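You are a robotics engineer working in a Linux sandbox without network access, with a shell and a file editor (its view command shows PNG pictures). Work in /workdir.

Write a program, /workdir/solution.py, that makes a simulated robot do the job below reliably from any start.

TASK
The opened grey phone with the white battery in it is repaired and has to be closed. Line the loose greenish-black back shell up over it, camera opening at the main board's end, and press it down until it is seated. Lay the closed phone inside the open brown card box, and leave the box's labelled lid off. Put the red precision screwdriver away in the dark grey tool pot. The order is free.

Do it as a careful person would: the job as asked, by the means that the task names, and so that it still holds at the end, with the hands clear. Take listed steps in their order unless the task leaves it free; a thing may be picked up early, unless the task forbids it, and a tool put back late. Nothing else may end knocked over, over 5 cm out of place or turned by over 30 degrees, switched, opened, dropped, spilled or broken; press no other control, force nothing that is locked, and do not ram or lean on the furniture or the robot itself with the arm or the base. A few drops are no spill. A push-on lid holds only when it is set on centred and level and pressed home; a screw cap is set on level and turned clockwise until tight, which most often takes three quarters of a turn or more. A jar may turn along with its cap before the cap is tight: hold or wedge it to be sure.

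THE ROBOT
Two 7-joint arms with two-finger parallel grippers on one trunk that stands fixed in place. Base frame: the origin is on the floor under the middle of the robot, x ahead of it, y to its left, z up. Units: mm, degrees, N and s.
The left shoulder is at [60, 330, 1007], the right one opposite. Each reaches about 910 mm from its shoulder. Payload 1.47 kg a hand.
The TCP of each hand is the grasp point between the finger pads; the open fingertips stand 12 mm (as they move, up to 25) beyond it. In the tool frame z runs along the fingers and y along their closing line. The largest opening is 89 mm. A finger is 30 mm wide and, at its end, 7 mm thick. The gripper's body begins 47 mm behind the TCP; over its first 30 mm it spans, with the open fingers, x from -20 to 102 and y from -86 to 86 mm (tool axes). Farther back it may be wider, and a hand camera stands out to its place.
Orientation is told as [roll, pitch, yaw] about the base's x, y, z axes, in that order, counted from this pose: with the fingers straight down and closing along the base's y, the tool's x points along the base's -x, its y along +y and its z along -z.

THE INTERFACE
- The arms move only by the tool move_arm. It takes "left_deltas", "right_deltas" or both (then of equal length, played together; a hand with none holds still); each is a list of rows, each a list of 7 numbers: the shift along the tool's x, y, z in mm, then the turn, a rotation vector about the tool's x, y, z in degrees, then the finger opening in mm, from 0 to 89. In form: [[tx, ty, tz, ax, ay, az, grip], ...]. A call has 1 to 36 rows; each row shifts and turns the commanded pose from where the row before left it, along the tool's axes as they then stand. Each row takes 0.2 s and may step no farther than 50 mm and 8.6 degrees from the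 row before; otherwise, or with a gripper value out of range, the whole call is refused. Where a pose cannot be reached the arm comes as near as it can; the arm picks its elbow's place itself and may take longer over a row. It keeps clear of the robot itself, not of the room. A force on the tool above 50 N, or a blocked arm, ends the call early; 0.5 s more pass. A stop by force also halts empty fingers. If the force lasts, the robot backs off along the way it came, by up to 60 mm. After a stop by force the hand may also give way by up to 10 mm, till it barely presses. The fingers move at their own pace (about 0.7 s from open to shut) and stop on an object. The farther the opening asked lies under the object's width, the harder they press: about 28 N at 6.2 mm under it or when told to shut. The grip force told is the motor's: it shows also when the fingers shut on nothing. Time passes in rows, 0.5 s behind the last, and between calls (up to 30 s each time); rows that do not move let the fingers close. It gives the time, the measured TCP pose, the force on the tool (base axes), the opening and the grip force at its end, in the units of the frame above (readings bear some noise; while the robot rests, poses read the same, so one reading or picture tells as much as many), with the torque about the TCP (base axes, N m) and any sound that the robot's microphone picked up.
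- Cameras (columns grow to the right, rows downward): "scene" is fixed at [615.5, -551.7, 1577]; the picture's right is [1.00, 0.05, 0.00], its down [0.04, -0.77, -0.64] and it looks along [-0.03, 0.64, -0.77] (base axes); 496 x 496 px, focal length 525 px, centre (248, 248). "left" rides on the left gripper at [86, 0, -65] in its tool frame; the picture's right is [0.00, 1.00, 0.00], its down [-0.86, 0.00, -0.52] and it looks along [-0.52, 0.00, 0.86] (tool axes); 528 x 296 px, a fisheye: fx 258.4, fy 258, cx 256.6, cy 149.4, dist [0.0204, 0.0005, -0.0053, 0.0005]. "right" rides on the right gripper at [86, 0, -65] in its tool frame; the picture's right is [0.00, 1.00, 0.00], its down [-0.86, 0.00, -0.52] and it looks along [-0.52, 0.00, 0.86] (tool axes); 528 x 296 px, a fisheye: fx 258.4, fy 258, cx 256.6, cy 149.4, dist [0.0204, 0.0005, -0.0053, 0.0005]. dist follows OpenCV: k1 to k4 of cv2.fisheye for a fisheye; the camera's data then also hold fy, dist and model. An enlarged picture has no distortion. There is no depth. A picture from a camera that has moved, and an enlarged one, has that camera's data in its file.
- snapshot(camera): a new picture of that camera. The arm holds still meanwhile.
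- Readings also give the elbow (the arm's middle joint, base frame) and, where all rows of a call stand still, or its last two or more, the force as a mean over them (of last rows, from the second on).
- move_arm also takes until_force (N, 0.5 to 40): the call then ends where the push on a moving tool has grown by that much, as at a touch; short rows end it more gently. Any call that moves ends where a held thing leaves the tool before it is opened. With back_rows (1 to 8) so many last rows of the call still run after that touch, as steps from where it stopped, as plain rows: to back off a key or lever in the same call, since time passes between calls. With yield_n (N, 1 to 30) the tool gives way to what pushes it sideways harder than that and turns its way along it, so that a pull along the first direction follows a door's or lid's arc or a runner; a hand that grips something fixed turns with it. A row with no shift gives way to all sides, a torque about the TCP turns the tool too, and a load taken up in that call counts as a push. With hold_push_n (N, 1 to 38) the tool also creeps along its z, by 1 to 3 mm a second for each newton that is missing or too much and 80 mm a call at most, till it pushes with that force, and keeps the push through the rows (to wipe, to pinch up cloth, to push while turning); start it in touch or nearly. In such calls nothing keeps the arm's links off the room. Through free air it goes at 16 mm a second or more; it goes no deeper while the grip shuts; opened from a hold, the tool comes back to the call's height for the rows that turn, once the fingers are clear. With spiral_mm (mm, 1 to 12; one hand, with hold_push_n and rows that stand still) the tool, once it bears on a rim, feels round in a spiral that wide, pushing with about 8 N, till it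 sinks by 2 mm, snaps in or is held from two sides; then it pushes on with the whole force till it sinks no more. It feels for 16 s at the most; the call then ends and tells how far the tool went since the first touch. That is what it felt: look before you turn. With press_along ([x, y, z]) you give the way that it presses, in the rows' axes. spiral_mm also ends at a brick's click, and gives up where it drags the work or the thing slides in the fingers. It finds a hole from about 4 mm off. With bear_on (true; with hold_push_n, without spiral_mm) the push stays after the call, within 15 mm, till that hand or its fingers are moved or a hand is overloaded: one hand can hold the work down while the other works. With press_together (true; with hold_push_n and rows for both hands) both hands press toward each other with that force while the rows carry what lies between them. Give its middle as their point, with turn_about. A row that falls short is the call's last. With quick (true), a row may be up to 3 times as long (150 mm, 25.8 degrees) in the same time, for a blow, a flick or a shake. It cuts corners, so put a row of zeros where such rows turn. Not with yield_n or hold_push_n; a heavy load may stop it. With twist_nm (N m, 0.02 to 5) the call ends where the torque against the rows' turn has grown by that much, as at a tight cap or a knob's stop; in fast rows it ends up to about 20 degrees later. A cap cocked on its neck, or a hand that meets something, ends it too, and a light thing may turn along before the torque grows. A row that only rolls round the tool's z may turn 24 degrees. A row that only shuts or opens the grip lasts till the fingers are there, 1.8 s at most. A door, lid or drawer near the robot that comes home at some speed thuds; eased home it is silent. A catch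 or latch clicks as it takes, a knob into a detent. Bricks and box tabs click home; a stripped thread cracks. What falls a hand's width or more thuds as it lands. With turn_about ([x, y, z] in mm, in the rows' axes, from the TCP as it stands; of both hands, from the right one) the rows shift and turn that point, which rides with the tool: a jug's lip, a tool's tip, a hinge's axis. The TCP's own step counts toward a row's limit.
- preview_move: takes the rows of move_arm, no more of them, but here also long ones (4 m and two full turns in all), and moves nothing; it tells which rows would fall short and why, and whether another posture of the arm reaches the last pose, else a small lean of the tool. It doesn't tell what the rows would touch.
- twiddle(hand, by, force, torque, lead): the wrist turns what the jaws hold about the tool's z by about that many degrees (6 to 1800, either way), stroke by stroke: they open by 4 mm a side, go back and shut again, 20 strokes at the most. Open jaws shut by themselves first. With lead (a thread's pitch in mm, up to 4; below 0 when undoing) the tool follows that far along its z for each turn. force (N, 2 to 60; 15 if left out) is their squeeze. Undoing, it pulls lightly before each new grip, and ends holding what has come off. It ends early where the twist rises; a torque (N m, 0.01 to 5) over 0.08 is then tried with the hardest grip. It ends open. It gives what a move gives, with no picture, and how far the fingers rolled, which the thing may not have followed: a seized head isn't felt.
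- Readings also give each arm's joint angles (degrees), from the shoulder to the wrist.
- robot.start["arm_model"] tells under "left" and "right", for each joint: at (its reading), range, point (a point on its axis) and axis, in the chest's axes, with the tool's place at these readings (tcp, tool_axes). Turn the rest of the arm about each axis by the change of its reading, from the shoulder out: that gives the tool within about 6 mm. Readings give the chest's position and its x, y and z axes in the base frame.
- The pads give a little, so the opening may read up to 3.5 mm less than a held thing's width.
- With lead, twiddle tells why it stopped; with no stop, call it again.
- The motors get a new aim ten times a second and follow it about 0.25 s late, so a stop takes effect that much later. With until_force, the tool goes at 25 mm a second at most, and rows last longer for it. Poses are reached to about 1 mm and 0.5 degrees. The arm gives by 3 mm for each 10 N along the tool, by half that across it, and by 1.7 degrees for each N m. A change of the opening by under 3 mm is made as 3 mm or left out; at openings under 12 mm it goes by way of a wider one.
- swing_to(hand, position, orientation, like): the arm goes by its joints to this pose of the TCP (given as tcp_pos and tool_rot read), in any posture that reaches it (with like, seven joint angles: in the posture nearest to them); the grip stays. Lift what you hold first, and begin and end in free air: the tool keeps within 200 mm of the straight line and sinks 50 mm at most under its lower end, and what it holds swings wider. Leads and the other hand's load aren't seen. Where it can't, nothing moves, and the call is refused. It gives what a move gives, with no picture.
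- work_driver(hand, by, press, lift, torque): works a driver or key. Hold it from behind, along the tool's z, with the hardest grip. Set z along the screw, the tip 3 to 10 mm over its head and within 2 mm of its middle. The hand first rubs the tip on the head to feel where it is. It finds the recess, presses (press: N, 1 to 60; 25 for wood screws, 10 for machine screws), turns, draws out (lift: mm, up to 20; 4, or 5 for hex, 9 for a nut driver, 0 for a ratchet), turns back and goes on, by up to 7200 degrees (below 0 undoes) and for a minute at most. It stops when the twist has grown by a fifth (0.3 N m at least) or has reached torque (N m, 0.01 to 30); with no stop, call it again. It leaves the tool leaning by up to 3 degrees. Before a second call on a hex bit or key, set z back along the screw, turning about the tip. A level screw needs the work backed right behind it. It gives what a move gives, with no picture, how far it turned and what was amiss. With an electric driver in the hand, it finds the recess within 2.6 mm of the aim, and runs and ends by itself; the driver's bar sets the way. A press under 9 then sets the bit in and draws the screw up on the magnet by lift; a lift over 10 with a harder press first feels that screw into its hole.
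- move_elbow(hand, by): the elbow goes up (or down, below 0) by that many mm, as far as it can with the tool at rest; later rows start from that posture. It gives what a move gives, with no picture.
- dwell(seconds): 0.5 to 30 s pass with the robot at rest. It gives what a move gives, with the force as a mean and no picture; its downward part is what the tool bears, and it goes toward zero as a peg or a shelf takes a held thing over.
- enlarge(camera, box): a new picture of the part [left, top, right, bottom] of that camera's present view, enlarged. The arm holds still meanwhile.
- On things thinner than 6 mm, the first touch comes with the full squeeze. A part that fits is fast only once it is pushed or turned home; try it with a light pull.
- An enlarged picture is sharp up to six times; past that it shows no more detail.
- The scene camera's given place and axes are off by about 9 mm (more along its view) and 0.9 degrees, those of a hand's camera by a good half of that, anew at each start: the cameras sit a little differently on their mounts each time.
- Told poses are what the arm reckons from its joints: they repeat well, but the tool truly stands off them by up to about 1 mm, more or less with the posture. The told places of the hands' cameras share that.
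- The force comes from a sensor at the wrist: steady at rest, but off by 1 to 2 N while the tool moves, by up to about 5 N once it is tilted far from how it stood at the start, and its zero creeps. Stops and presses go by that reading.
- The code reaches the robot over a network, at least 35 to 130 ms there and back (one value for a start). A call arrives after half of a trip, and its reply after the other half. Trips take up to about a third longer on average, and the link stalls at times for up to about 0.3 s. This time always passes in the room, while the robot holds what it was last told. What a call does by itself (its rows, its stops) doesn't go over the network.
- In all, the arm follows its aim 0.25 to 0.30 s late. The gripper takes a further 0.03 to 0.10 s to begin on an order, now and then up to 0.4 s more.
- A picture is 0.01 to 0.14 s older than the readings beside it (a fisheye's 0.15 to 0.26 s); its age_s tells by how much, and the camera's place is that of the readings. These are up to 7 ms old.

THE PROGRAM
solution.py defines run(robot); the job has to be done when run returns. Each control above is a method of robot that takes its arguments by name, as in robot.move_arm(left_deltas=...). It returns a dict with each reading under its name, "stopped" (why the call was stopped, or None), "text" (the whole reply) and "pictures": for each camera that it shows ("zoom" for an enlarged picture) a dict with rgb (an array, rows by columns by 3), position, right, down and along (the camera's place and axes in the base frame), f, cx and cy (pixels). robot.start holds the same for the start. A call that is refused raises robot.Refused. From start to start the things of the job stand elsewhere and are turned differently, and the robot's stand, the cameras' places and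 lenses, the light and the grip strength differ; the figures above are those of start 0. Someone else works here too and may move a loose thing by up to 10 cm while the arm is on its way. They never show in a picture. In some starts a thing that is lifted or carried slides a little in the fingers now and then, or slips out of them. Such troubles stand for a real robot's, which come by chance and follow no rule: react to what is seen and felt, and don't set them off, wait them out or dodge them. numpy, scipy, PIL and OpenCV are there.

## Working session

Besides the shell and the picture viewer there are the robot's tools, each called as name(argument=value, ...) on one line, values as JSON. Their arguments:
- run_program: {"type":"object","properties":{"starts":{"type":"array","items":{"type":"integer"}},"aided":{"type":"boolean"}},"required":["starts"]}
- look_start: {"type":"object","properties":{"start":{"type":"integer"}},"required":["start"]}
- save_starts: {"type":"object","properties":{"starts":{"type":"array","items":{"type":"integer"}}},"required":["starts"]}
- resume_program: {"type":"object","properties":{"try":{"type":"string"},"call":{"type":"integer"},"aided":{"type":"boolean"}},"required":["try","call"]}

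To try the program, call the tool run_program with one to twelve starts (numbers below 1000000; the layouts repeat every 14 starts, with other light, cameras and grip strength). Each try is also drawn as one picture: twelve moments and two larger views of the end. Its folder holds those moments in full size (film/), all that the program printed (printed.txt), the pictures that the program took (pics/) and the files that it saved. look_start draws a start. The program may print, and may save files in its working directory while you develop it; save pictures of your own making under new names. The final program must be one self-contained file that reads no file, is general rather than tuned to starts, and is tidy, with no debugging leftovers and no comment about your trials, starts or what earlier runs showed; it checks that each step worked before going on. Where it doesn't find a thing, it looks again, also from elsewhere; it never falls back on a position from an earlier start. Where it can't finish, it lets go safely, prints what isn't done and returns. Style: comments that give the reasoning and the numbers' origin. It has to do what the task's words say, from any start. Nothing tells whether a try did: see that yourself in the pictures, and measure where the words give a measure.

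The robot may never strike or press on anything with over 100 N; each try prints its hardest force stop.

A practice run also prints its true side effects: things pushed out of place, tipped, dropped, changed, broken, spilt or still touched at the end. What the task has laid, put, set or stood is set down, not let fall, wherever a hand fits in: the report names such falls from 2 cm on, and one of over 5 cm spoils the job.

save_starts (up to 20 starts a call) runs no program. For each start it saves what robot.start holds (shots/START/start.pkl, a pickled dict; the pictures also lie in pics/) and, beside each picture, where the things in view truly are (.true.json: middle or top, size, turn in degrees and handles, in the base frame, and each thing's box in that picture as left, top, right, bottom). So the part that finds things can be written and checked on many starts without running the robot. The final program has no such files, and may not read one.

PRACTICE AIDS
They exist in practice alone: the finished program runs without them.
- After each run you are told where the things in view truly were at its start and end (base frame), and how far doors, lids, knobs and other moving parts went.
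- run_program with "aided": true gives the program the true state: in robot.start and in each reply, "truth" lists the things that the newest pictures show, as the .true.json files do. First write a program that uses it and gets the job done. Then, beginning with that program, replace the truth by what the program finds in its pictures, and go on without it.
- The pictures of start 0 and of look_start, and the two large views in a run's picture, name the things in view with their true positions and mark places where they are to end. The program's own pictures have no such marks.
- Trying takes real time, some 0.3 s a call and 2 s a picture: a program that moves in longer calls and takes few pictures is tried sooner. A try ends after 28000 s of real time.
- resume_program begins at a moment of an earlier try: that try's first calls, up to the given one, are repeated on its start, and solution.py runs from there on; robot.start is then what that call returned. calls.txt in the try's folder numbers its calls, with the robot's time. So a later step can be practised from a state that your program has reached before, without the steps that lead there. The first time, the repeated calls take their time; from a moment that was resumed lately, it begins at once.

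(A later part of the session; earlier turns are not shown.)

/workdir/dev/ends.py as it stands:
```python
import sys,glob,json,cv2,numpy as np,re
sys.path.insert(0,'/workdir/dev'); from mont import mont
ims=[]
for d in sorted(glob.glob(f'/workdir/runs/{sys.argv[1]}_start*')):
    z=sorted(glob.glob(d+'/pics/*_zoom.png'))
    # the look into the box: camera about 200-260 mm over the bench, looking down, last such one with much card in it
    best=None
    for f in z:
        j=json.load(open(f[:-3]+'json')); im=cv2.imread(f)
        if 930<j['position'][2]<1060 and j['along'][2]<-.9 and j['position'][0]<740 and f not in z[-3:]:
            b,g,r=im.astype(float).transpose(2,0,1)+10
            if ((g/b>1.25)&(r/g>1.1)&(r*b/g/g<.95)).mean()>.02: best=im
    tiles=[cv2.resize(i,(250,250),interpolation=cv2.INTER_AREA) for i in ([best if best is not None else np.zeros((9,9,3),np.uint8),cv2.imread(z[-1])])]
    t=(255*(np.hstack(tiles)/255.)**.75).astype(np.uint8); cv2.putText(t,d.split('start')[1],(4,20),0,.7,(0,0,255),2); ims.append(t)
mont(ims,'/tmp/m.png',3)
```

run_program(starts=[20036,20051,20066,20081,20096,20111,20126,20141,20156,20171,20186,20201], aided=false)

```text
start 20036: the program ran to its end; ended at 325 s after 156 calls; force stops 0; side effects: none; picture: runs/035_start20036/film.png
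truly, at the start (base frame, mm): opened grey phone middle [815.0, -79.0, 753.0], turned -90.0 degrees; brown card job box top [534.0, -79.0, 752.0], turned -81.0 degrees; red precision screwdriver middle [644.0, -121.0, 754.0], turned 0.0 degrees; grey tool pot middle [853.0, 157.0, 790.0], turned -126.0 degrees; brown card job box middle [534.0, -79.0, 767.0], turned -81.0 degrees; blue bottle cap middle [838.0, 329.0, 1061.0], turned -50.0 degrees
truly, at the end (base frame, mm): opened grey phone middle [534.0, -78.0, 757.0], turned 9.0 degrees; brown card job box top [534.0, -80.0, 752.0], turned -81.0 degrees; red precision screwdriver middle [854.0, 152.0, 796.0], turned 130.0 degrees; grey tool pot middle [853.0, 157.0, 790.0], turned -126.0 degrees; brown card job box lid middle [630.0, 450.0, 758.0], turned -90.0 degrees; blue bottle cap middle [838.0, 329.0, 1061.0], turned -50.0 degrees
truly, parts that move: grey phone power key slides from 0 (shut) to 1 (open) mm: -0 at the start, -0 to -0 on the way, -0 at the end; black phone power key slides from 0 (shut) to 1 (open) mm: -0 at the start, -0 to -0 on the way, -0 at the end; clear swing hood turns from 0 (shut) to 72 (open) degrees: -0 at the start, -0 to -0 on the way, -0 at the end
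Done: close the phone.
Done: lay the closed phone in the box.
Trouble (put the screwdriver in the pot): the screwdriver has left the fingers.
Done: put the screwdriver in the pot.

start 20051: the program ran to its end; ended at 239 s after 119 calls; force stops 0; side effects: none; picture: runs/035_start20051/film.png
truly, at the start (base frame, mm): opened grey phone middle [765.0, -79.0, 753.0], turned -90.0 degrees; brown card job box top [609.0, 73.0, 752.0], turned -136.0 degrees; red precision screwdriver middle [594.0, -121.0, 754.0], turned 0.0 degrees; grey tool pot middle [869.0, 178.0, 790.0], turned 83.0 degrees; brown card job box middle [609.0, 73.0, 767.0], turned -136.0 degrees
truly, at the end (base frame, mm): opened grey phone middle [611.0, 76.0, 757.0], turned -45.0 degrees; brown card job box top [607.0, 74.0, 752.0], turned -136.0 degrees; red precision screwdriver middle [868.0, 169.0, 796.0], turned -153.0 degrees; grey tool pot middle [870.0, 178.0, 790.0], turned 83.0 degrees; brown card job box lid middle [580.0, 450.0, 758.0], turned -90.0 degrees; blue bottle cap middle [788.0, 329.0, 1061.0], turned -50.0 degrees; large water bottle middle [788.0, 329.0, 907.0], turned -50.0 degrees
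truly, parts that move: grey phone power key slides from 0 (shut) to 1 (open) mm: -0 at the start, -0 to -0 on the way, -0 at the end; black phone power key slides from 0 (shut) to 1 (open) mm: -0 at the start, -0 to -0 on the way, -0 at the end; clear swing hood turns from 0 (shut) to 72 (open) degrees: -0 at the start, -0 to -0 on the way, -0 at the end
Done: close the phone.
Done: lay the closed phone in the box.
Done: put the screwdriver in the pot.

start 20066: the program ran to its end; ended at 259 s after 126 calls; force stops 0; side effects: none; picture: runs/035_start20066/film.png
truly, at the start (base frame, mm): opened grey phone middle [765.0, -129.0, 753.0], turned -90.0 degrees; brown card job box top [514.0, 94.0, 752.0], turned 84.0 degrees; red precision screwdriver middle [594.0, -171.0, 754.0], turned 0.0 degrees; grey tool pot middle [762.0, 96.0, 790.0], turned 156.0 degrees; brown card job box middle [514.0, 94.0, 767.0], turned 84.0 degrees; blue bottle cap middle [788.0, 279.0, 1061.0], turned -50.0 degrees
truly, at the end (base frame, mm): opened grey phone middle [516.0, 96.0, 757.0], turned -6.0 degrees; brown card job box top [515.0, 93.0, 752.0], turned 84.0 degrees; red precision screwdriver middle [765.0, 93.0, 796.0], turned -81.0 degrees; grey tool pot middle [762.0, 96.0, 790.0], turned 156.0 degrees; brown card job box lid middle [580.0, 400.0, 758.0], turned -90.0 degrees; blue bottle cap middle [788.0, 279.0, 1061.0], turned -50.0 degrees
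truly, parts that move: blue phone power key slides from 0 (shut) to 1 (open) mm: -0 at the start, -0 to -0 on the way, -0 at the end; grey phone power key slides from 0 (shut) to 1 (open) mm: -0 at the start, -0 to -0 on the way, -0 at the end; black phone power key slides from 0 (shut) to 1 (open) mm: -0 at the start, -0 to -0 on the way, -0 at the end; clear swing hood turns from 0 (shut) to 72 (open) degrees: -0 at the start, -0 to -0 on the way, -0 at the end
Done: close the phone.
Done: lay the closed phone in the box.
Trouble (put the screwdriver in the pot): the screwdriver has left the fingers.
Done: put the screwdriver in the pot.

start 20081: the program ran to its end; ended at 211 s after 103 calls; force stops 0; side effects: none; picture: runs/035_start20081/film.png
truly, at the start (base frame, mm): opened grey phone middle [765.0, -79.0, 753.0], turned -90.0 degrees; brown card job box top [565.0, 93.0, 752.0], turned -61.0 degrees; red precision screwdriver middle [594.0, -121.0, 754.0], turned 0.0 degrees; grey tool pot middle [753.0, 131.0, 790.0], turned 176.0 degrees; brown card job box middle [565.0, 93.0, 767.0], turned -61.0 degrees
truly, at the end (base frame, mm): opened grey phone middle [564.0, 96.0, 757.0], turned 29.0 degrees; brown card job box top [565.0, 93.0, 752.0], turned -61.0 degrees; red precision screwdriver middle [758.0, 128.0, 796.0], turned 179.0 degrees; grey tool pot middle [754.0, 132.0, 790.0], turned 176.0 degrees; brown card job box lid middle [580.0, 450.0, 758.0], turned -90.0 degrees; blue bottle cap middle [788.0, 329.0, 1061.0], turned -50.0 degrees; large water bottle middle [788.0, 329.0, 907.0], turned -50.0 degrees
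truly, parts that move: grey phone power key slides from 0 (shut) to 1 (open) mm: -0 at the start, -0 to -0 on the way, -0 at the end; black phone power key slides from 0 (shut) to 1 (open) mm: -0 at the start, -0 to -0 on the way, -0 at the end; clear swing hood turns from 0 (shut) to 72 (open) degrees: -0 at the start, -0 to -0 on the way, -0 at the end
Done: close the phone.
Done: lay the closed phone in the box.
Done: put the screwdriver in the pot.

start 20096: the program ran to its end; ended at 223 s after 108 calls; force stops 0; side effects: none; picture: runs/035_start20096/film.png
truly, at the start (base frame, mm): opened grey phone middle [765.0, -79.0, 753.0], turned -90.0 degrees; brown card job box top [515.0, 224.0, 752.0], turned 173.0 degrees; red precision screwdriver middle [594.0, -121.0, 754.0], turned 0.0 degrees; grey tool pot middle [784.0, 199.0, 790.0], turned -19.0 degrees; black back shell middle [640.0, -220.0, 754.0], turned -90.0 degrees; loudspeaker module middle [701.0, -98.0, 755.0], turned -90.0 degrees; brown card job box middle [515.0, 224.0, 767.0], turned 173.0 degrees; white phone battery middle [751.0, -79.0, 755.0], turned -90.0 degrees
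truly, at the end (base frame, mm): opened grey phone middle [515.0, 222.0, 757.0], turned -97.0 degrees; brown card job box top [514.0, 223.0, 752.0], turned 173.0 degrees; red precision screwdriver middle [779.0, 202.0, 796.0], turned 144.0 degrees; grey tool pot middle [784.0, 199.0, 790.0], turned -19.0 degrees; brown card job box lid middle [580.0, 450.0, 758.0], turned -90.0 degrees; blue bottle cap middle [788.0, 329.0, 1061.0], turned -50.0 degrees; white phone battery middle [502.0, 223.0, 759.0], turned -97.0 degrees; loudspeaker module middle [449.0, 211.0, 758.0], turned -97.0 degrees; black back shell middle [515.0, 222.0, 759.0], turned -97.0 degrees; brown card job box middle [514.0, 223.0, 767.0], turned 173.0 degrees; black main board middle [565.0, 216.0, 759.0], turned -97.0 degrees; large water bottle middle [788.0, 329.0, 907.0], turned -50.0 degrees
truly, parts that move: grey phone power key slides from 0 (shut) to 1 (open) mm: -0 at the start, -0 to -0 on the way, -0 at the end; black phone power key slides from 0 (shut) to 1 (open) mm: -0 at the start, -0 to -0 on the way, -0 at the end; clear swing hood turns from 0 (shut) to 72 (open) degrees: -0 at the start, -0 to -0 on the way, -0 at the end
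Done: close the phone.
Done: lay the closed phone in the box.
Done: put the screwdriver in the pot.

start 20111: the program ran to its end; ended at 210 s after 104 calls; force stops 0; side effects: none; picture: runs/035_start20111/film.png
truly, at the start (base frame, mm): opened grey phone middle [765.0, -129.0, 753.0], turned -90.0 degrees; brown card job box top [555.0, 185.0, 752.0], turned -96.0 degrees; red precision screwdriver middle [594.0, -171.0, 754.0], turned 0.0 degrees; grey tool pot middle [822.0, 124.0, 790.0], turned 20.0 degrees; black back shell middle [640.0, -270.0, 754.0], turned -90.0 degrees; brown card job box middle [555.0, 185.0, 767.0], turned -96.0 degrees; loudspeaker module middle [701.0, -149.0, 755.0], turned -90.0 degrees; blue bottle cap middle [788.0, 279.0, 1061.0], turned -50.0 degrees
truly, at the end (base frame, mm): opened grey phone middle [557.0, 188.0, 757.0], turned -6.0 degrees; brown card job box top [556.0, 185.0, 752.0], turned -96.0 degrees; red precision screwdriver middle [827.0, 120.0, 796.0], turned -169.0 degrees; grey tool pot middle [823.0, 125.0, 790.0], turned 20.0 degrees; brown card job box lid middle [580.0, 400.0, 758.0], turned -90.0 degrees; blue bottle cap middle [788.0, 279.0, 1061.0], turned -50.0 degrees; black main board middle [562.0, 238.0, 759.0], turned -6.0 degrees
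truly, parts that move: grey phone power key slides from 0 (shut) to 1 (open) mm: -0 at the start, -0 to -0 on the way, -0 at the end; black phone power key slides from 0 (shut) to 1 (open) mm: -0 at the start, -0 to -0 on the way, -0 at the end; watch bracelet end turns from 0 (shut) to 100 (open) degrees: -0 at the start, -0 to -0 on the way, -0 at the end; clear swing hood turns from 0 (shut) to 72 (open) degrees: -0 at the start, -0 to -0 on the way, -0 at the end
Done: close the phone.
Done: lay the closed phone in the box.
Done: put the screwdriver in the pot.

start 20126: the program ran to its end; ended at 246 s after 125 calls; force stops 0; side effects: none; picture: runs/035_start20126/film.png
truly, at the start (base frame, mm): opened grey phone middle [765.0, -79.0, 753.0], turned -90.0 degrees; brown card job box top [548.0, 266.0, 752.0], turned 1.0 degrees; red precision screwdriver middle [594.0, -121.0, 754.0], turned 0.0 degrees; grey tool pot middle [905.0, 324.0, 790.0], turned -13.0 degrees; brown card job box middle [548.0, 266.0, 767.0], turned 1.0 degrees; blue bottle cap middle [788.0, 329.0, 1061.0], turned -50.0 degrees; brown card job box lid middle [580.0, 450.0, 758.0], turned -90.0 degrees; large water bottle middle [788.0, 329.0, 907.0], turned -50.0 degrees; black back shell middle [640.0, -220.0, 754.0], turned -90.0 degrees
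truly, at the end (base frame, mm): opened grey phone middle [550.0, 268.0, 757.0], turned -89.0 degrees; brown card job box top [547.0, 267.0, 752.0], turned 0.0 degrees; red precision screwdriver middle [908.0, 323.0, 796.0], turned -28.0 degrees; grey tool pot middle [905.0, 324.0, 790.0], turned -13.0 degrees; brown card job box lid middle [580.0, 450.0, 758.0], turned -90.0 degrees; blue bottle cap middle [788.0, 329.0, 1061.0], turned -50.0 degrees; loudspeaker module middle [486.0, 247.0, 758.0], turned -89.0 degrees; white phone battery middle [537.0, 267.0, 759.0], turned -89.0 degrees; black back shell middle [550.0, 268.0, 759.0], turned -89.0 degrees; brown card job box middle [547.0, 267.0, 767.0], turned 0.0 degrees; large water bottle middle [788.0, 329.0, 907.0], turned -50.0 degrees
truly, parts that move: grey phone power key slides from 0 (shut) to 1 (open) mm: -0 at the start, -0 to -0 on the way, -0 at the end; black phone power key slides from 0 (shut) to 1 (open) mm: -0 at the start, -0 to -0 on the way, -0 at the end; watch bracelet end turns from 0 (shut) to 100 (open) degrees: -0 at the start, -0 to -0 on the way, -0 at the end; clear swing hood turns from 0 (shut) to 72 (open) degrees: -0 at the start, -0 to -0 on the way, -0 at the end
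Done: close the phone.
Done: lay the closed phone in the box.
Done: put the screwdriver in the pot.

start 20141: the program ran to its end; ended at 246 s after 123 calls; force stops 0; side effects: none; picture: runs/035_start20141/film.png
truly, at the start (base frame, mm): opened grey phone middle [815.0, -79.0, 753.0], turned -90.0 degrees; brown card job box top [685.0, 171.0, 752.0], turned 78.0 degrees; red precision screwdriver middle [644.0, -121.0, 754.0], turned 0.0 degrees; grey tool pot middle [918.0, 175.0, 790.0], turned -92.0 degrees; brown card job box middle [685.0, 171.0, 767.0], turned 78.0 degrees; blue bottle cap middle [838.0, 329.0, 1061.0], turned -50.0 degrees; brown card job box lid middle [630.0, 450.0, 758.0], turned -90.0 degrees
truly, at the end (base frame, mm): opened grey phone middle [687.0, 175.0, 757.0], turned -12.0 degrees; brown card job box top [686.0, 170.0, 752.0], turned 79.0 degrees; red precision screwdriver middle [921.0, 176.0, 796.0], turned -17.0 degrees; grey tool pot middle [919.0, 175.0, 790.0], turned -92.0 degrees; brown card job box lid middle [630.0, 450.0, 758.0], turned -90.0 degrees; blue bottle cap middle [838.0, 329.0, 1061.0], turned -50.0 degrees
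truly, parts that move: grey phone power key slides from 0 (shut) to 1 (open) mm: -0 at the start, -0 to -0 on the way, -0 at the end; black phone power key slides from 0 (shut) to 1 (open) mm: -0 at the start, -0 to -0 on the way, -0 at the end; clear swing hood turns from 0 (shut) to 72 (open) degrees: -0 at the start, -0 to -0 on the way, -0 at the end
Done: close the phone.
Done: lay the closed phone in the box.
Done: put the screwdriver in the pot.

start 20156: the program ran to its end; ended at 241 s after 119 calls; force stops 0; side effects: none; picture: runs/035_start20156/film.png
truly, at the start (base frame, mm): opened grey phone middle [765.0, -79.0, 753.0], turned -90.0 degrees; brown card job box top [635.0, 72.0, 752.0], turned 41.0 degrees; red precision screwdriver middle [594.0, -121.0, 754.0], turned 0.0 degrees; grey tool pot middle [903.0, 297.0, 790.0], turned 76.0 degrees; black back shell middle [640.0, -220.0, 754.0], turned -90.0 degrees; loudspeaker module middle [701.0, -99.0, 755.0], turned -90.0 degrees
truly, at the end (base frame, mm): opened grey phone middle [635.0, 71.0, 757.0], turned -48.0 degrees; brown card job box top [635.0, 71.0, 752.0], turned 41.0 degrees; red precision screwdriver middle [908.0, 283.0, 796.0], turned 108.0 degrees; grey tool pot middle [905.0, 291.0, 790.0], turned 77.0 degrees; brown card job box lid middle [580.0, 450.0, 758.0], turned -90.0 degrees; blue bottle cap middle [788.0, 329.0, 1061.0], turned -50.0 degrees; large water bottle middle [788.0, 329.0, 907.0], turned -50.0 degrees
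truly, parts that move: grey phone power key slides from 0 (shut) to 1 (open) mm: -0 at the start, -0 to -0 on the way, -0 at the end; black phone power key slides from 0 (shut) to 1 (open) mm: -0 at the start, -0 to -0 on the way, -0 at the end; watch bracelet end turns from 0 (shut) to 100 (open) degrees: -0 at the start, -0 to -0 on the way, -0 at the end; clear swing hood turns from 0 (shut) to 72 (open) degrees: -0 at the start, -0 to -0 on the way, -0 at the end
Done: close the phone.
Done: lay the closed phone in the box.
Done: put the screwdriver in the pot.

start 20171: the program ran to its end; ended at 224 s after 108 calls; force stops 0; side effects: none; picture: runs/035_start20171/film.png
truly, at the start (base frame, mm): opened grey phone middle [765.0, -129.0, 753.0], turned -90.0 degrees; brown card job box top [619.0, 100.0, 752.0], turned 89.0 degrees; red precision screwdriver middle [594.0, -171.0, 754.0], turned 0.0 degrees; grey tool pot middle [804.0, 170.0, 790.0], turned 4.0 degrees; black back shell middle [640.0, -270.0, 754.0], turned -90.0 degrees; brown card job box middle [619.0, 100.0, 767.0], turned 89.0 degrees; loudspeaker module middle [701.0, -149.0, 755.0], turned -90.0 degrees; blue bottle cap middle [788.0, 279.0, 1061.0], turned -50.0 degrees
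truly, at the end (base frame, mm): opened grey phone middle [618.0, 105.0, 757.0], turned -3.0 degrees; brown card job box top [619.0, 99.0, 752.0], turned 89.0 degrees; red precision screwdriver middle [804.0, 166.0, 796.0], turned 15.0 degrees; grey tool pot middle [804.0, 170.0, 790.0], turned 4.0 degrees; brown card job box lid middle [580.0, 400.0, 758.0], turned -90.0 degrees; blue bottle cap middle [788.0, 279.0, 1061.0], turned -50.0 degrees
truly, parts that move: grey phone power key slides from 0 (shut) to 1 (open) mm: -0 at the start, -0 to -0 on the way, -0 at the end; black phone power key slides from 0 (shut) to 1 (open) mm: -0 at the start, -0 to -0 on the way, -0 at the end
Done: close the phone.
Done: lay the closed phone in the box.
Done: put the screwdriver in the pot.

start 20186: the program ran to its end; ended at 207 s after 102 calls; force stops 0; side effects: none; picture: runs/035_start20186/film.png
truly, at the start (base frame, mm): opened grey phone middle [715.0, -79.0, 753.0], turned -90.0 degrees; brown card job box top [495.0, 34.0, 752.0], turned 17.0 degrees; red precision screwdriver middle [544.0, -121.0, 754.0], turned 0.0 degrees; grey tool pot middle [697.0, 138.0, 790.0], turned -108.0 degrees; brown card job box middle [495.0, 34.0, 767.0], turned 17.0 degrees; black back shell middle [590.0, -220.0, 754.0], turned -90.0 degrees; blue bottle cap middle [738.0, 329.0, 1061.0], turned -50.0 degrees; loudspeaker module middle [651.0, -99.0, 755.0], turned -90.0 degrees
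truly, at the end (base frame, mm): opened grey phone middle [497.0, 35.0, 757.0], turned -72.0 degrees; brown card job box top [494.0, 35.0, 752.0], turned 17.0 degrees; red precision screwdriver middle [694.0, 143.0, 796.0], turned -111.0 degrees; grey tool pot middle [697.0, 138.0, 790.0], turned -108.0 degrees; blue bottle cap middle [738.0, 329.0, 1061.0], turned -50.0 degrees; brown card job box lid middle [530.0, 450.0, 758.0], turned -90.0 degrees; large water bottle middle [738.0, 329.0, 907.0], turned -50.0 degrees
truly, parts that move: clear swing hood turns from 0 (shut) to 72 (open) degrees: -0 at the start, -0 to -0 on the way, -0 at the end; grey phone power key slides from 0 (shut) to 1 (open) mm: -0 at the start, -0 to -0 on the way, -0 at the end; black phone power key slides from 0 (shut) to 1 (open) mm: -0 at the start, -0 to -0 on the way, -0 at the end
Done: close the phone.
Done: lay the closed phone in the box.
Done: put the screwdriver in the pot.

start 20201: the program ran to its end; ended at 367 s after 166 calls; force stops 0; side effects: none; picture: runs/035_start20201/film.png
truly, at the start (base frame, mm): opened grey phone middle [765.0, -79.0, 753.0], turned -90.0 degrees; brown card job box top [484.0, 141.0, 752.0], turned -94.0 degrees; red precision screwdriver middle [594.0, -121.0, 754.0], turned 0.0 degrees; grey tool pot middle [767.0, 216.0, 790.0], turned -171.0 degrees; brown card job box middle [484.0, 141.0, 767.0], turned -94.0 degrees
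truly, at the end (base frame, mm): brown card job box top [485.0, 141.0, 752.0], turned -94.0 degrees; red precision screwdriver middle [766.0, 223.0, 796.0], turned -62.0 degrees; grey tool pot middle [767.0, 216.0, 790.0], turned -171.0 degrees; brown card job box lid middle [580.0, 450.0, 758.0], turned -90.0 degrees; blue bottle cap middle [788.0, 329.0, 1061.0], turned -50.0 degrees; large water bottle middle [788.0, 329.0, 907.0], turned -50.0 degrees
truly, parts that move: grey phone power key slides from 0 (shut) to 1 (open) mm: -0 at the start, -0 to -0 on the way, -0 at the end; black phone power key slides from 0 (shut) to 1 (open) mm: -0 at the start, -0 to -0 on the way, -0 at the end
Done: close the phone.
Done: lay the closed phone in the box.
Trouble (put the screwdriver in the pot): the screwdriver has left the fingers.
Trouble (put the screwdriver in the pot): the screwdriver has left the fingers.
Trouble (put the screwdriver in the pot): the screwdriver has left the fingers.
Done: put the screwdriver in the pot.
```

```bash
cd /workdir; python3 dev/ends.py 035
```

```text
(no output)
```

View /tmp/m.png

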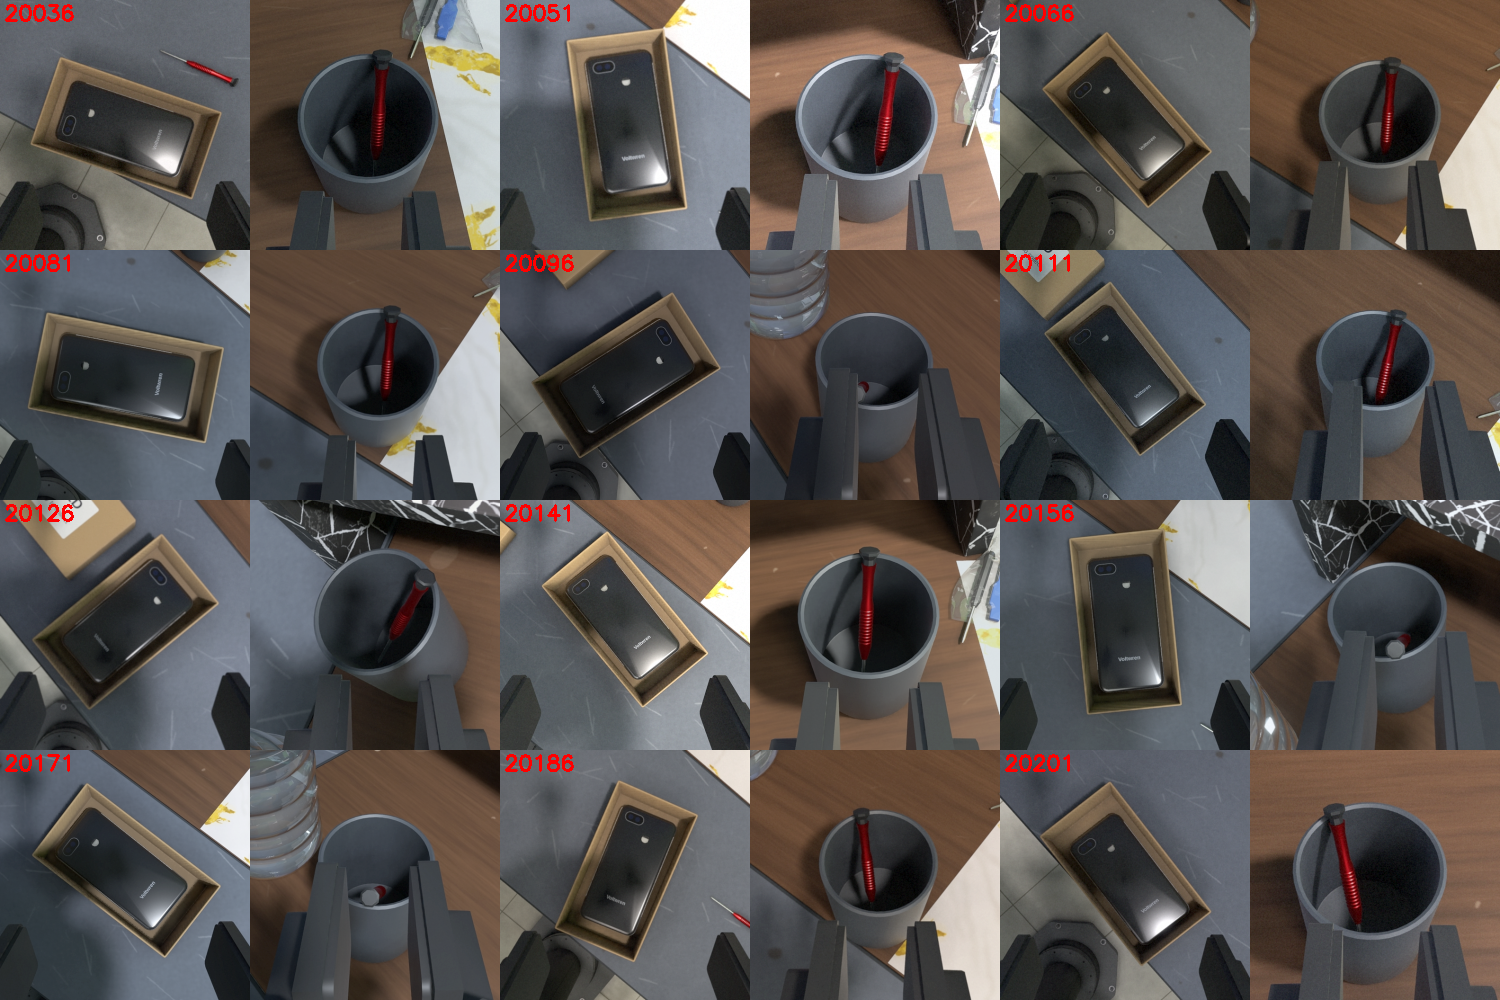

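View /workdir/runs/035_start20201/film.png

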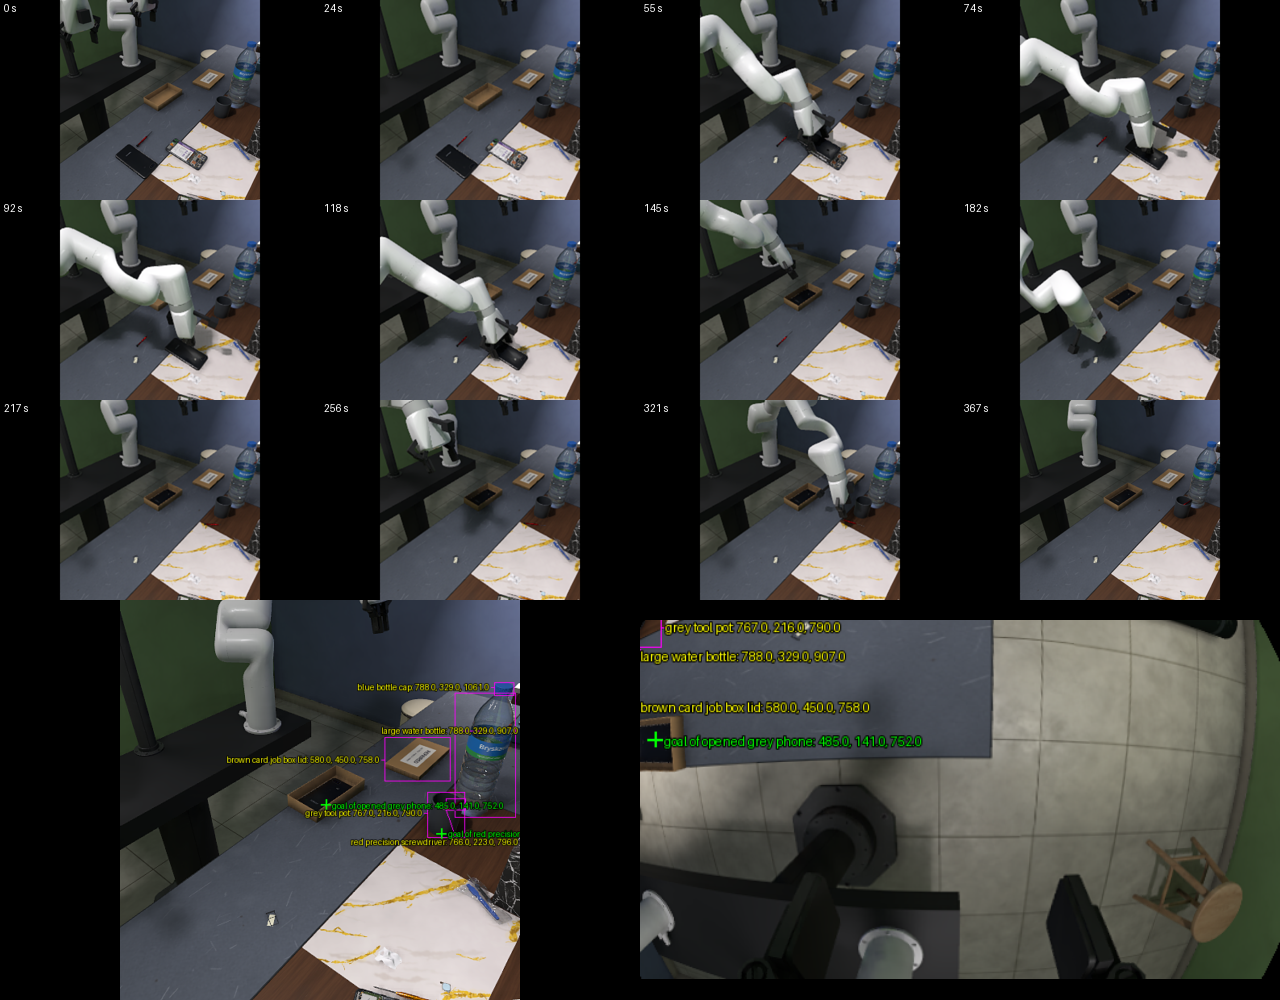

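run_program(starts=[20006,20021,345678,777001,999992,61234,480203,7358], aided=false)

```text
start 20006: the program ran to its end; ended at 245 s after 124 calls; force stops 0; side effects: none; picture: runs/036_start20006/film.png
truly, at the start (base frame, mm): opened grey phone middle [765.0, -129.0, 753.0], turned -90.0 degrees; brown card job box top [511.0, 153.0, 752.0], turned 84.0 degrees; red precision screwdriver middle [594.0, -171.0, 754.0], turned 0.0 degrees; grey tool pot middle [874.0, 151.0, 790.0], turned 39.0 degrees; brown card job box middle [511.0, 153.0, 767.0], turned 84.0 degrees; black back shell middle [640.0, -270.0, 754.0], turned -90.0 degrees; loudspeaker module middle [701.0, -149.0, 755.0], turned -90.0 degrees; blue bottle cap middle [788.0, 279.0, 1061.0], turned -50.0 degrees
truly, at the end (base frame, mm): opened grey phone middle [513.0, 156.0, 757.0], turned -6.0 degrees; brown card job box top [512.0, 152.0, 752.0], turned 84.0 degrees; red precision screwdriver middle [876.0, 151.0, 796.0], turned 29.0 degrees; grey tool pot middle [874.0, 151.0, 790.0], turned 39.0 degrees; brown card job box lid middle [580.0, 400.0, 758.0], turned -90.0 degrees; blue bottle cap middle [788.0, 279.0, 1061.0], turned -50.0 degrees; black main board middle [518.0, 206.0, 759.0], turned -6.0 degrees
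truly, parts that move: grey phone power key slides from 0 (shut) to 1 (open) mm: -0 at the start, -0 to -0 on the way, -0 at the end; black phone power key slides from 0 (shut) to 1 (open) mm: -0 at the start, -0 to -0 on the way, -0 at the end; clear swing hood turns from 0 (shut) to 72 (open) degrees: -0 at the start, -0 to -0 on the way, -0 at the end; watch bracelet end turns from 0 (shut) to 100 (open) degrees: -0 at the start, -0 to -0 on the way, -0 at the end
Done: close the phone.
Done: lay the closed phone in the box.
Done: put the screwdriver in the pot.

start 20021: the program ran to its end; ended at 253 s after 122 calls; force stops 0; side effects: none; picture: runs/036_start20021/film.png
truly, at the start (base frame, mm): opened grey phone middle [815.0, -29.0, 753.0], turned -90.0 degrees; brown card job box top [671.0, 194.0, 752.0], turned 76.0 degrees; red precision screwdriver middle [644.0, -71.0, 754.0], turned 0.0 degrees; grey tool pot middle [845.0, 226.0, 790.0], turned -53.0 degrees
truly, at the end (base frame, mm): opened grey phone middle [672.0, 197.0, 757.0], turned -15.0 degrees; brown card job box top [672.0, 193.0, 752.0], turned 76.0 degrees; red precision screwdriver middle [847.0, 231.0, 796.0], turned -163.0 degrees; grey tool pot middle [845.0, 226.0, 790.0], turned -53.0 degrees; brown card job box lid middle [630.0, 500.0, 758.0], turned -90.0 degrees; blue bottle cap middle [838.0, 379.0, 1061.0], turned -50.0 degrees
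truly, parts that move: grey phone power key slides from 0 (shut) to 1 (open) mm: -0 at the start, -0 to -0 on the way, -0 at the end; black phone power key slides from 0 (shut) to 1 (open) mm: -0 at the start, -0 to -0 on the way, -0 at the end
Done: close the phone.
Done: lay the closed phone in the box.
Done: put the screwdriver in the pot.

start 345678: the program ran to its end; ended at 213 s after 105 calls; force stops 0; side effects: none; picture: runs/036_start345678/film.png
truly, at the start (base frame, mm): opened grey phone middle [765.0, -129.0, 753.0], turned -90.0 degrees; brown card job box top [514.0, 94.0, 752.0], turned 84.0 degrees; red precision screwdriver middle [594.0, -171.0, 754.0], turned 0.0 degrees; grey tool pot middle [762.0, 96.0, 790.0], turned 156.0 degrees; brown card job box middle [514.0, 94.0, 767.0], turned 84.0 degrees
truly, at the end (base frame, mm): opened grey phone middle [515.0, 97.0, 757.0], turned -6.0 degrees; brown card job box top [514.0, 94.0, 752.0], turned 84.0 degrees; red precision screwdriver middle [765.0, 88.0, 796.0], turned -30.0 degrees; grey tool pot middle [762.0, 96.0, 790.0], turned 156.0 degrees; brown card job box lid middle [580.0, 400.0, 758.0], turned -90.0 degrees; blue bottle cap middle [788.0, 279.0, 1061.0], turned -50.0 degrees
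truly, parts that move: grey phone power key slides from 0 (shut) to 1 (open) mm: -0 at the start, -0 to -0 on the way, -0 at the end; black phone power key slides from 0 (shut) to 1 (open) mm: -0 at the start, -0 to -0 on the way, -0 at the end; clear swing hood turns from 0 (shut) to 72 (open) degrees: -0 at the start, -0 to -0 on the way, -0 at the end
Done: close the phone.
Done: lay the closed phone in the box.
Done: put the screwdriver in the pot.

start 777001: the program ran to its end; ended at 247 s after 123 calls; force stops 0; side effects: none; picture: runs/036_start777001/film.png
truly, at the start (base frame, mm): opened grey phone middle [815.0, -29.0, 753.0], turned -90.0 degrees; brown card job box top [671.0, 194.0, 752.0], turned 76.0 degrees; red precision screwdriver middle [644.0, -71.0, 754.0], turned 0.0 degrees; grey tool pot middle [845.0, 226.0, 790.0], turned -53.0 degrees; black back shell middle [690.0, -170.0, 754.0], turned -90.0 degrees
truly, at the end (base frame, mm): opened grey phone middle [674.0, 198.0, 757.0], turned -14.0 degrees; brown card job box top [673.0, 193.0, 752.0], turned 76.0 degrees; red precision screwdriver middle [846.0, 219.0, 796.0], turned -143.0 degrees; grey tool pot middle [846.0, 226.0, 790.0], turned -53.0 degrees; brown card job box lid middle [630.0, 500.0, 758.0], turned -90.0 degrees; blue bottle cap middle [838.0, 379.0, 1061.0], turned -50.0 degrees
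truly, parts that move: grey phone power key slides from 0 (shut) to 1 (open) mm: -0 at the start, -0 to -0 on the way, -0 at the end; black phone power key slides from 0 (shut) to 1 (open) mm: -0 at the start, -0 to -0 on the way, -0 at the end; clear swing hood turns from 0 (shut) to 72 (open) degrees: -0 at the start, -0 to -0 on the way, -0 at the end
Done: close the phone.
Done: lay the closed phone in the box.
Done: put the screwdriver in the pot.

start 999992: the program ran to its end; ended at 277 s after 148 calls; force stops 0; side effects: none; picture: runs/036_start999992/film.png
truly, at the start (base frame, mm): opened grey phone middle [765.0, -129.0, 753.0], turned -90.0 degrees; brown card job box top [511.0, 153.0, 752.0], turned 84.0 degrees; red precision screwdriver middle [594.0, -171.0, 754.0], turned 0.0 degrees; grey tool pot middle [874.0, 151.0, 790.0], turned 39.0 degrees; brown card job box middle [511.0, 153.0, 767.0], turned 84.0 degrees; blue bottle cap middle [788.0, 279.0, 1061.0], turned -50.0 degrees; brown card job box lid middle [580.0, 400.0, 758.0], turned -90.0 degrees; large water bottle middle [788.0, 279.0, 907.0], turned -50.0 degrees
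truly, at the end (base frame, mm): opened grey phone middle [511.0, 156.0, 757.0], turned -8.0 degrees; brown card job box top [512.0, 153.0, 752.0], turned 84.0 degrees; red precision screwdriver middle [874.0, 144.0, 796.0], turned 144.0 degrees; grey tool pot middle [875.0, 151.0, 790.0], turned 39.0 degrees; brown card job box lid middle [580.0, 400.0, 758.0], turned -90.0 degrees; blue bottle cap middle [788.0, 279.0, 1061.0], turned -50.0 degrees
truly, parts that move: grey phone power key slides from 0 (shut) to 1 (open) mm: -0 at the start, -0 to -0 on the way, -0 at the end; black phone power key slides from 0 (shut) to 1 (open) mm: -0 at the start, -0 to -0 on the way, -0 at the end; clear swing hood turns from 0 (shut) to 72 (open) degrees: -0 at the start, -0 to -0 on the way, -0 at the end; watch bracelet end turns from 0 (shut) to 100 (open) degrees: -0 at the start, -0 to -0 on the way, -0 at the end
Trouble (close the phone): the back shell has left the fingers.
Done: close the phone.
Done: lay the closed phone in the box.
Done: put the screwdriver in the pot.

start 61234: the program ran to its end; ended at 250 s after 123 calls; force stops 0; side effects: none; picture: runs/036_start61234/film.png
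truly, at the start (base frame, mm): opened grey phone middle [715.0, -79.0, 753.0], turned -90.0 degrees; brown card job box top [495.0, 34.0, 752.0], turned 17.0 degrees; red precision screwdriver middle [544.0, -121.0, 754.0], turned 0.0 degrees; grey tool pot middle [697.0, 138.0, 790.0], turned -108.0 degrees; brown card job box middle [495.0, 34.0, 767.0], turned 17.0 degrees; black back shell middle [590.0, -220.0, 754.0], turned -90.0 degrees; blue bottle cap middle [738.0, 329.0, 1061.0], turned -50.0 degrees
truly, at the end (base frame, mm): opened grey phone middle [497.0, 35.0, 757.0], turned -72.0 degrees; brown card job box top [494.0, 35.0, 752.0], turned 17.0 degrees; red precision screwdriver middle [695.0, 144.0, 796.0], turned -72.0 degrees; grey tool pot middle [698.0, 139.0, 790.0], turned -109.0 degrees; blue bottle cap middle [738.0, 329.0, 1061.0], turned -50.0 degrees; brown card job box lid middle [530.0, 450.0, 758.0], turned -90.0 degrees; large water bottle middle [738.0, 329.0, 907.0], turned -50.0 degrees
truly, parts that move: clear swing hood turns from 0 (shut) to 72 (open) degrees: -0 at the start, -0 to -0 on the way, -0 at the end; grey phone power key slides from 0 (shut) to 1 (open) mm: -0 at the start, -0 to -0 on the way, -0 at the end; black phone power key slides from 0 (shut) to 1 (open) mm: -0 at the start, -0 to -0 on the way, -0 at the end; watch bracelet end turns from 0 (shut) to 100 (open) degrees: -0 at the start, -0 to -0 on the way, -0 at the end
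Trouble (close the phone): the back shell has left the fingers.
Done: close the phone.
Done: lay the closed phone in the box.
Done: put the screwdriver in the pot.

start 480203: the program ran to its end; ended at 243 s after 122 calls; force stops 0; side effects: none; picture: runs/036_start480203/film.png
truly, at the start (base frame, mm): opened grey phone middle [765.0, -79.0, 753.0], turned -90.0 degrees; brown card job box top [609.0, 73.0, 752.0], turned -136.0 degrees; red precision screwdriver middle [594.0, -121.0, 754.0], turned 0.0 degrees; grey tool pot middle [869.0, 178.0, 790.0], turned 83.0 degrees; brown card job box middle [609.0, 73.0, 767.0], turned -136.0 degrees; blue bottle cap middle [788.0, 329.0, 1061.0], turned -50.0 degrees; large water bottle middle [788.0, 329.0, 907.0], turned -50.0 degrees; brown card job box lid middle [580.0, 450.0, 758.0], turned -90.0 degrees
truly, at the end (base frame, mm): opened grey phone middle [611.0, 75.0, 757.0], turned -47.0 degrees; brown card job box top [609.0, 72.0, 752.0], turned -136.0 degrees; red precision screwdriver middle [868.0, 169.0, 796.0], turned -18.0 degrees; grey tool pot middle [870.0, 178.0, 790.0], turned 83.0 degrees; brown card job box lid middle [580.0, 450.0, 758.0], turned -90.0 degrees; blue bottle cap middle [788.0, 329.0, 1061.0], turned -50.0 degrees; large water bottle middle [788.0, 329.0, 907.0], turned -50.0 degrees
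truly, parts that move: grey phone power key slides from 0 (shut) to 1 (open) mm: -0 at the start, -0 to -0 on the way, -0 at the end; black phone power key slides from 0 (shut) to 1 (open) mm: -0 at the start, -0 to -0 on the way, -0 at the end; watch bracelet end turns from 0 (shut) to 100 (open) degrees: -0 at the start, -0 to -0 on the way, -0 at the end; clear swing hood turns from 0 (shut) to 72 (open) degrees: -0 at the start, -0 to -0 on the way, -0 at the end
Done: close the phone.
Done: lay the closed phone in the box.
Done: put the screwdriver in the pot.

start 7358: the program ran to its end; ended at 243 s after 117 calls; force stops 0; side effects: none; picture: runs/036_start7358/film.png
truly, at the start (base frame, mm): opened grey phone middle [765.0, -79.0, 753.0], turned -90.0 degrees; brown card job box top [548.0, 266.0, 752.0], turned 1.0 degrees; red precision screwdriver middle [594.0, -121.0, 754.0], turned 0.0 degrees; grey tool pot middle [905.0, 324.0, 790.0], turned -13.0 degrees; brown card job box middle [548.0, 266.0, 767.0], turned 1.0 degrees; blue bottle cap middle [788.0, 329.0, 1061.0], turned -50.0 degrees
truly, at the end (base frame, mm): opened grey phone middle [551.0, 266.0, 757.0], turned -90.0 degrees; brown card job box top [548.0, 266.0, 752.0], turned 1.0 degrees; red precision screwdriver middle [905.0, 304.0, 803.0], turned 69.0 degrees; grey tool pot middle [904.0, 324.0, 790.0], turned -12.0 degrees; brown card job box lid middle [580.0, 450.0, 758.0], turned -90.0 degrees; blue bottle cap middle [788.0, 329.0, 1061.0], turned -50.0 degrees; loudspeaker module middle [487.0, 246.0, 758.0], turned -90.0 degrees; white phone battery middle [537.0, 266.0, 759.0], turned -90.0 degrees; black back shell middle [551.0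, 266.0, 759.0], turned -89.0 degrees; brown card job box middle [548.0, 266.0, 767.0], turned 1.0 degrees; black main board middle [601.0, 267.0, 759.0], turned -90.0 degrees; large water bottle middle [788.0, 329.0, 907.0], turned -50.0 degrees
truly, parts that move: grey phone power key slides from 0 (shut) to 1 (open) mm: -0 at the start, -0 to -0 on the way, -0 at the end; black phone power key slides from 0 (shut) to 1 (open) mm: -0 at the start, -0 to -0 on the way, -0 at the end; watch bracelet end turns from 0 (shut) to 100 (open) degrees: -0 at the start, -0 to -0 on the way, -0 at the end; clear swing hood turns from 0 (shut) to 72 (open) degrees: -0 at the start, -0 to -0 on the way, -0 at the end
Done: close the phone.
Done: lay the closed phone in the box.
Done: put the screwdriver in the pot.
```

```bash
cd /workdir; python3 dev/ends.py 036; cmp solution.py final_v8.py && echo same; grep -cE "pickle|imwrite|_log\(|truth" solution.py; grep -h Trouble runs/03[56]_start*/printed.txt | sort | uniq -c
```

```text
same
0
      2 Trouble (close the phone): the back shell has left the fingers.
      5 Trouble (put the screwdriver in the pot): the screwdriver has left the fingers.
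```

View /tmp/m.png

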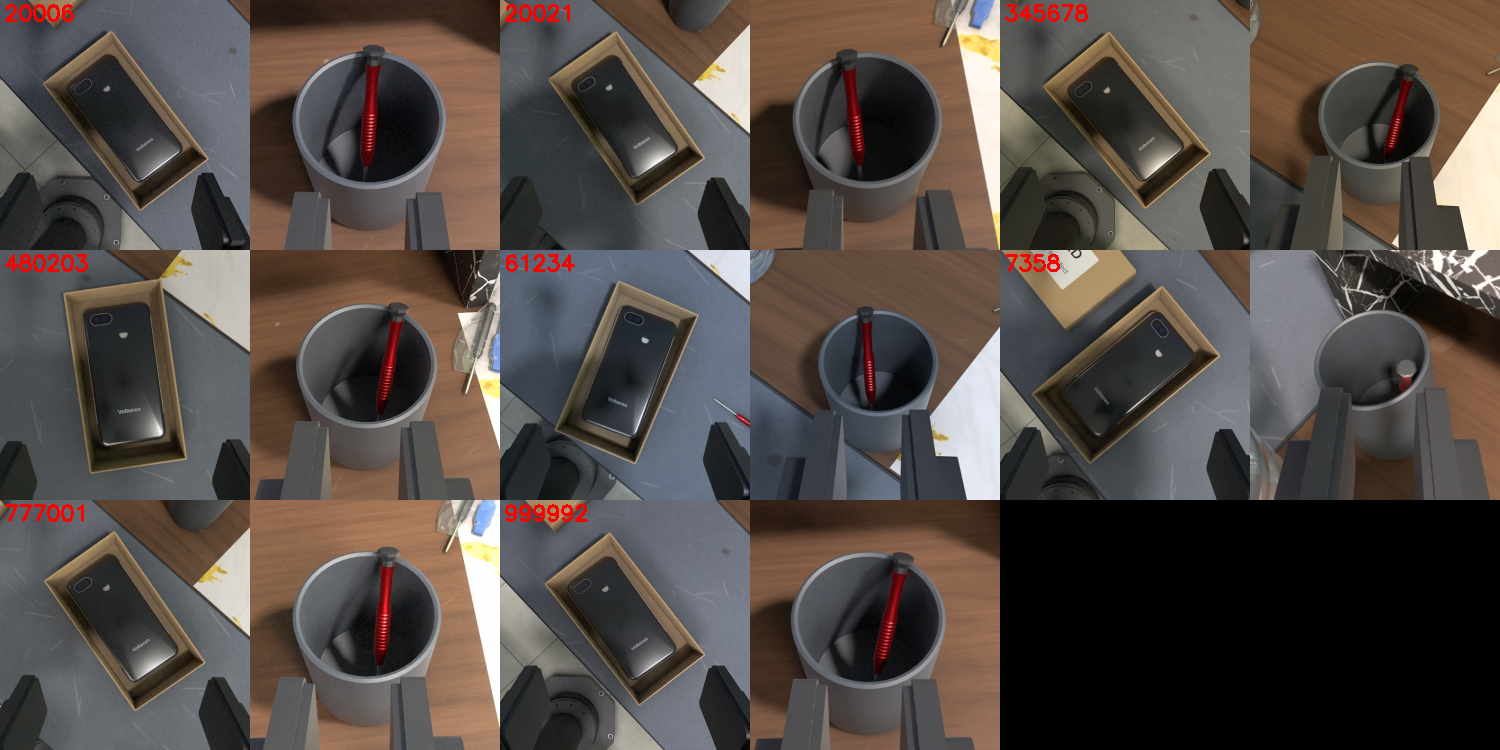

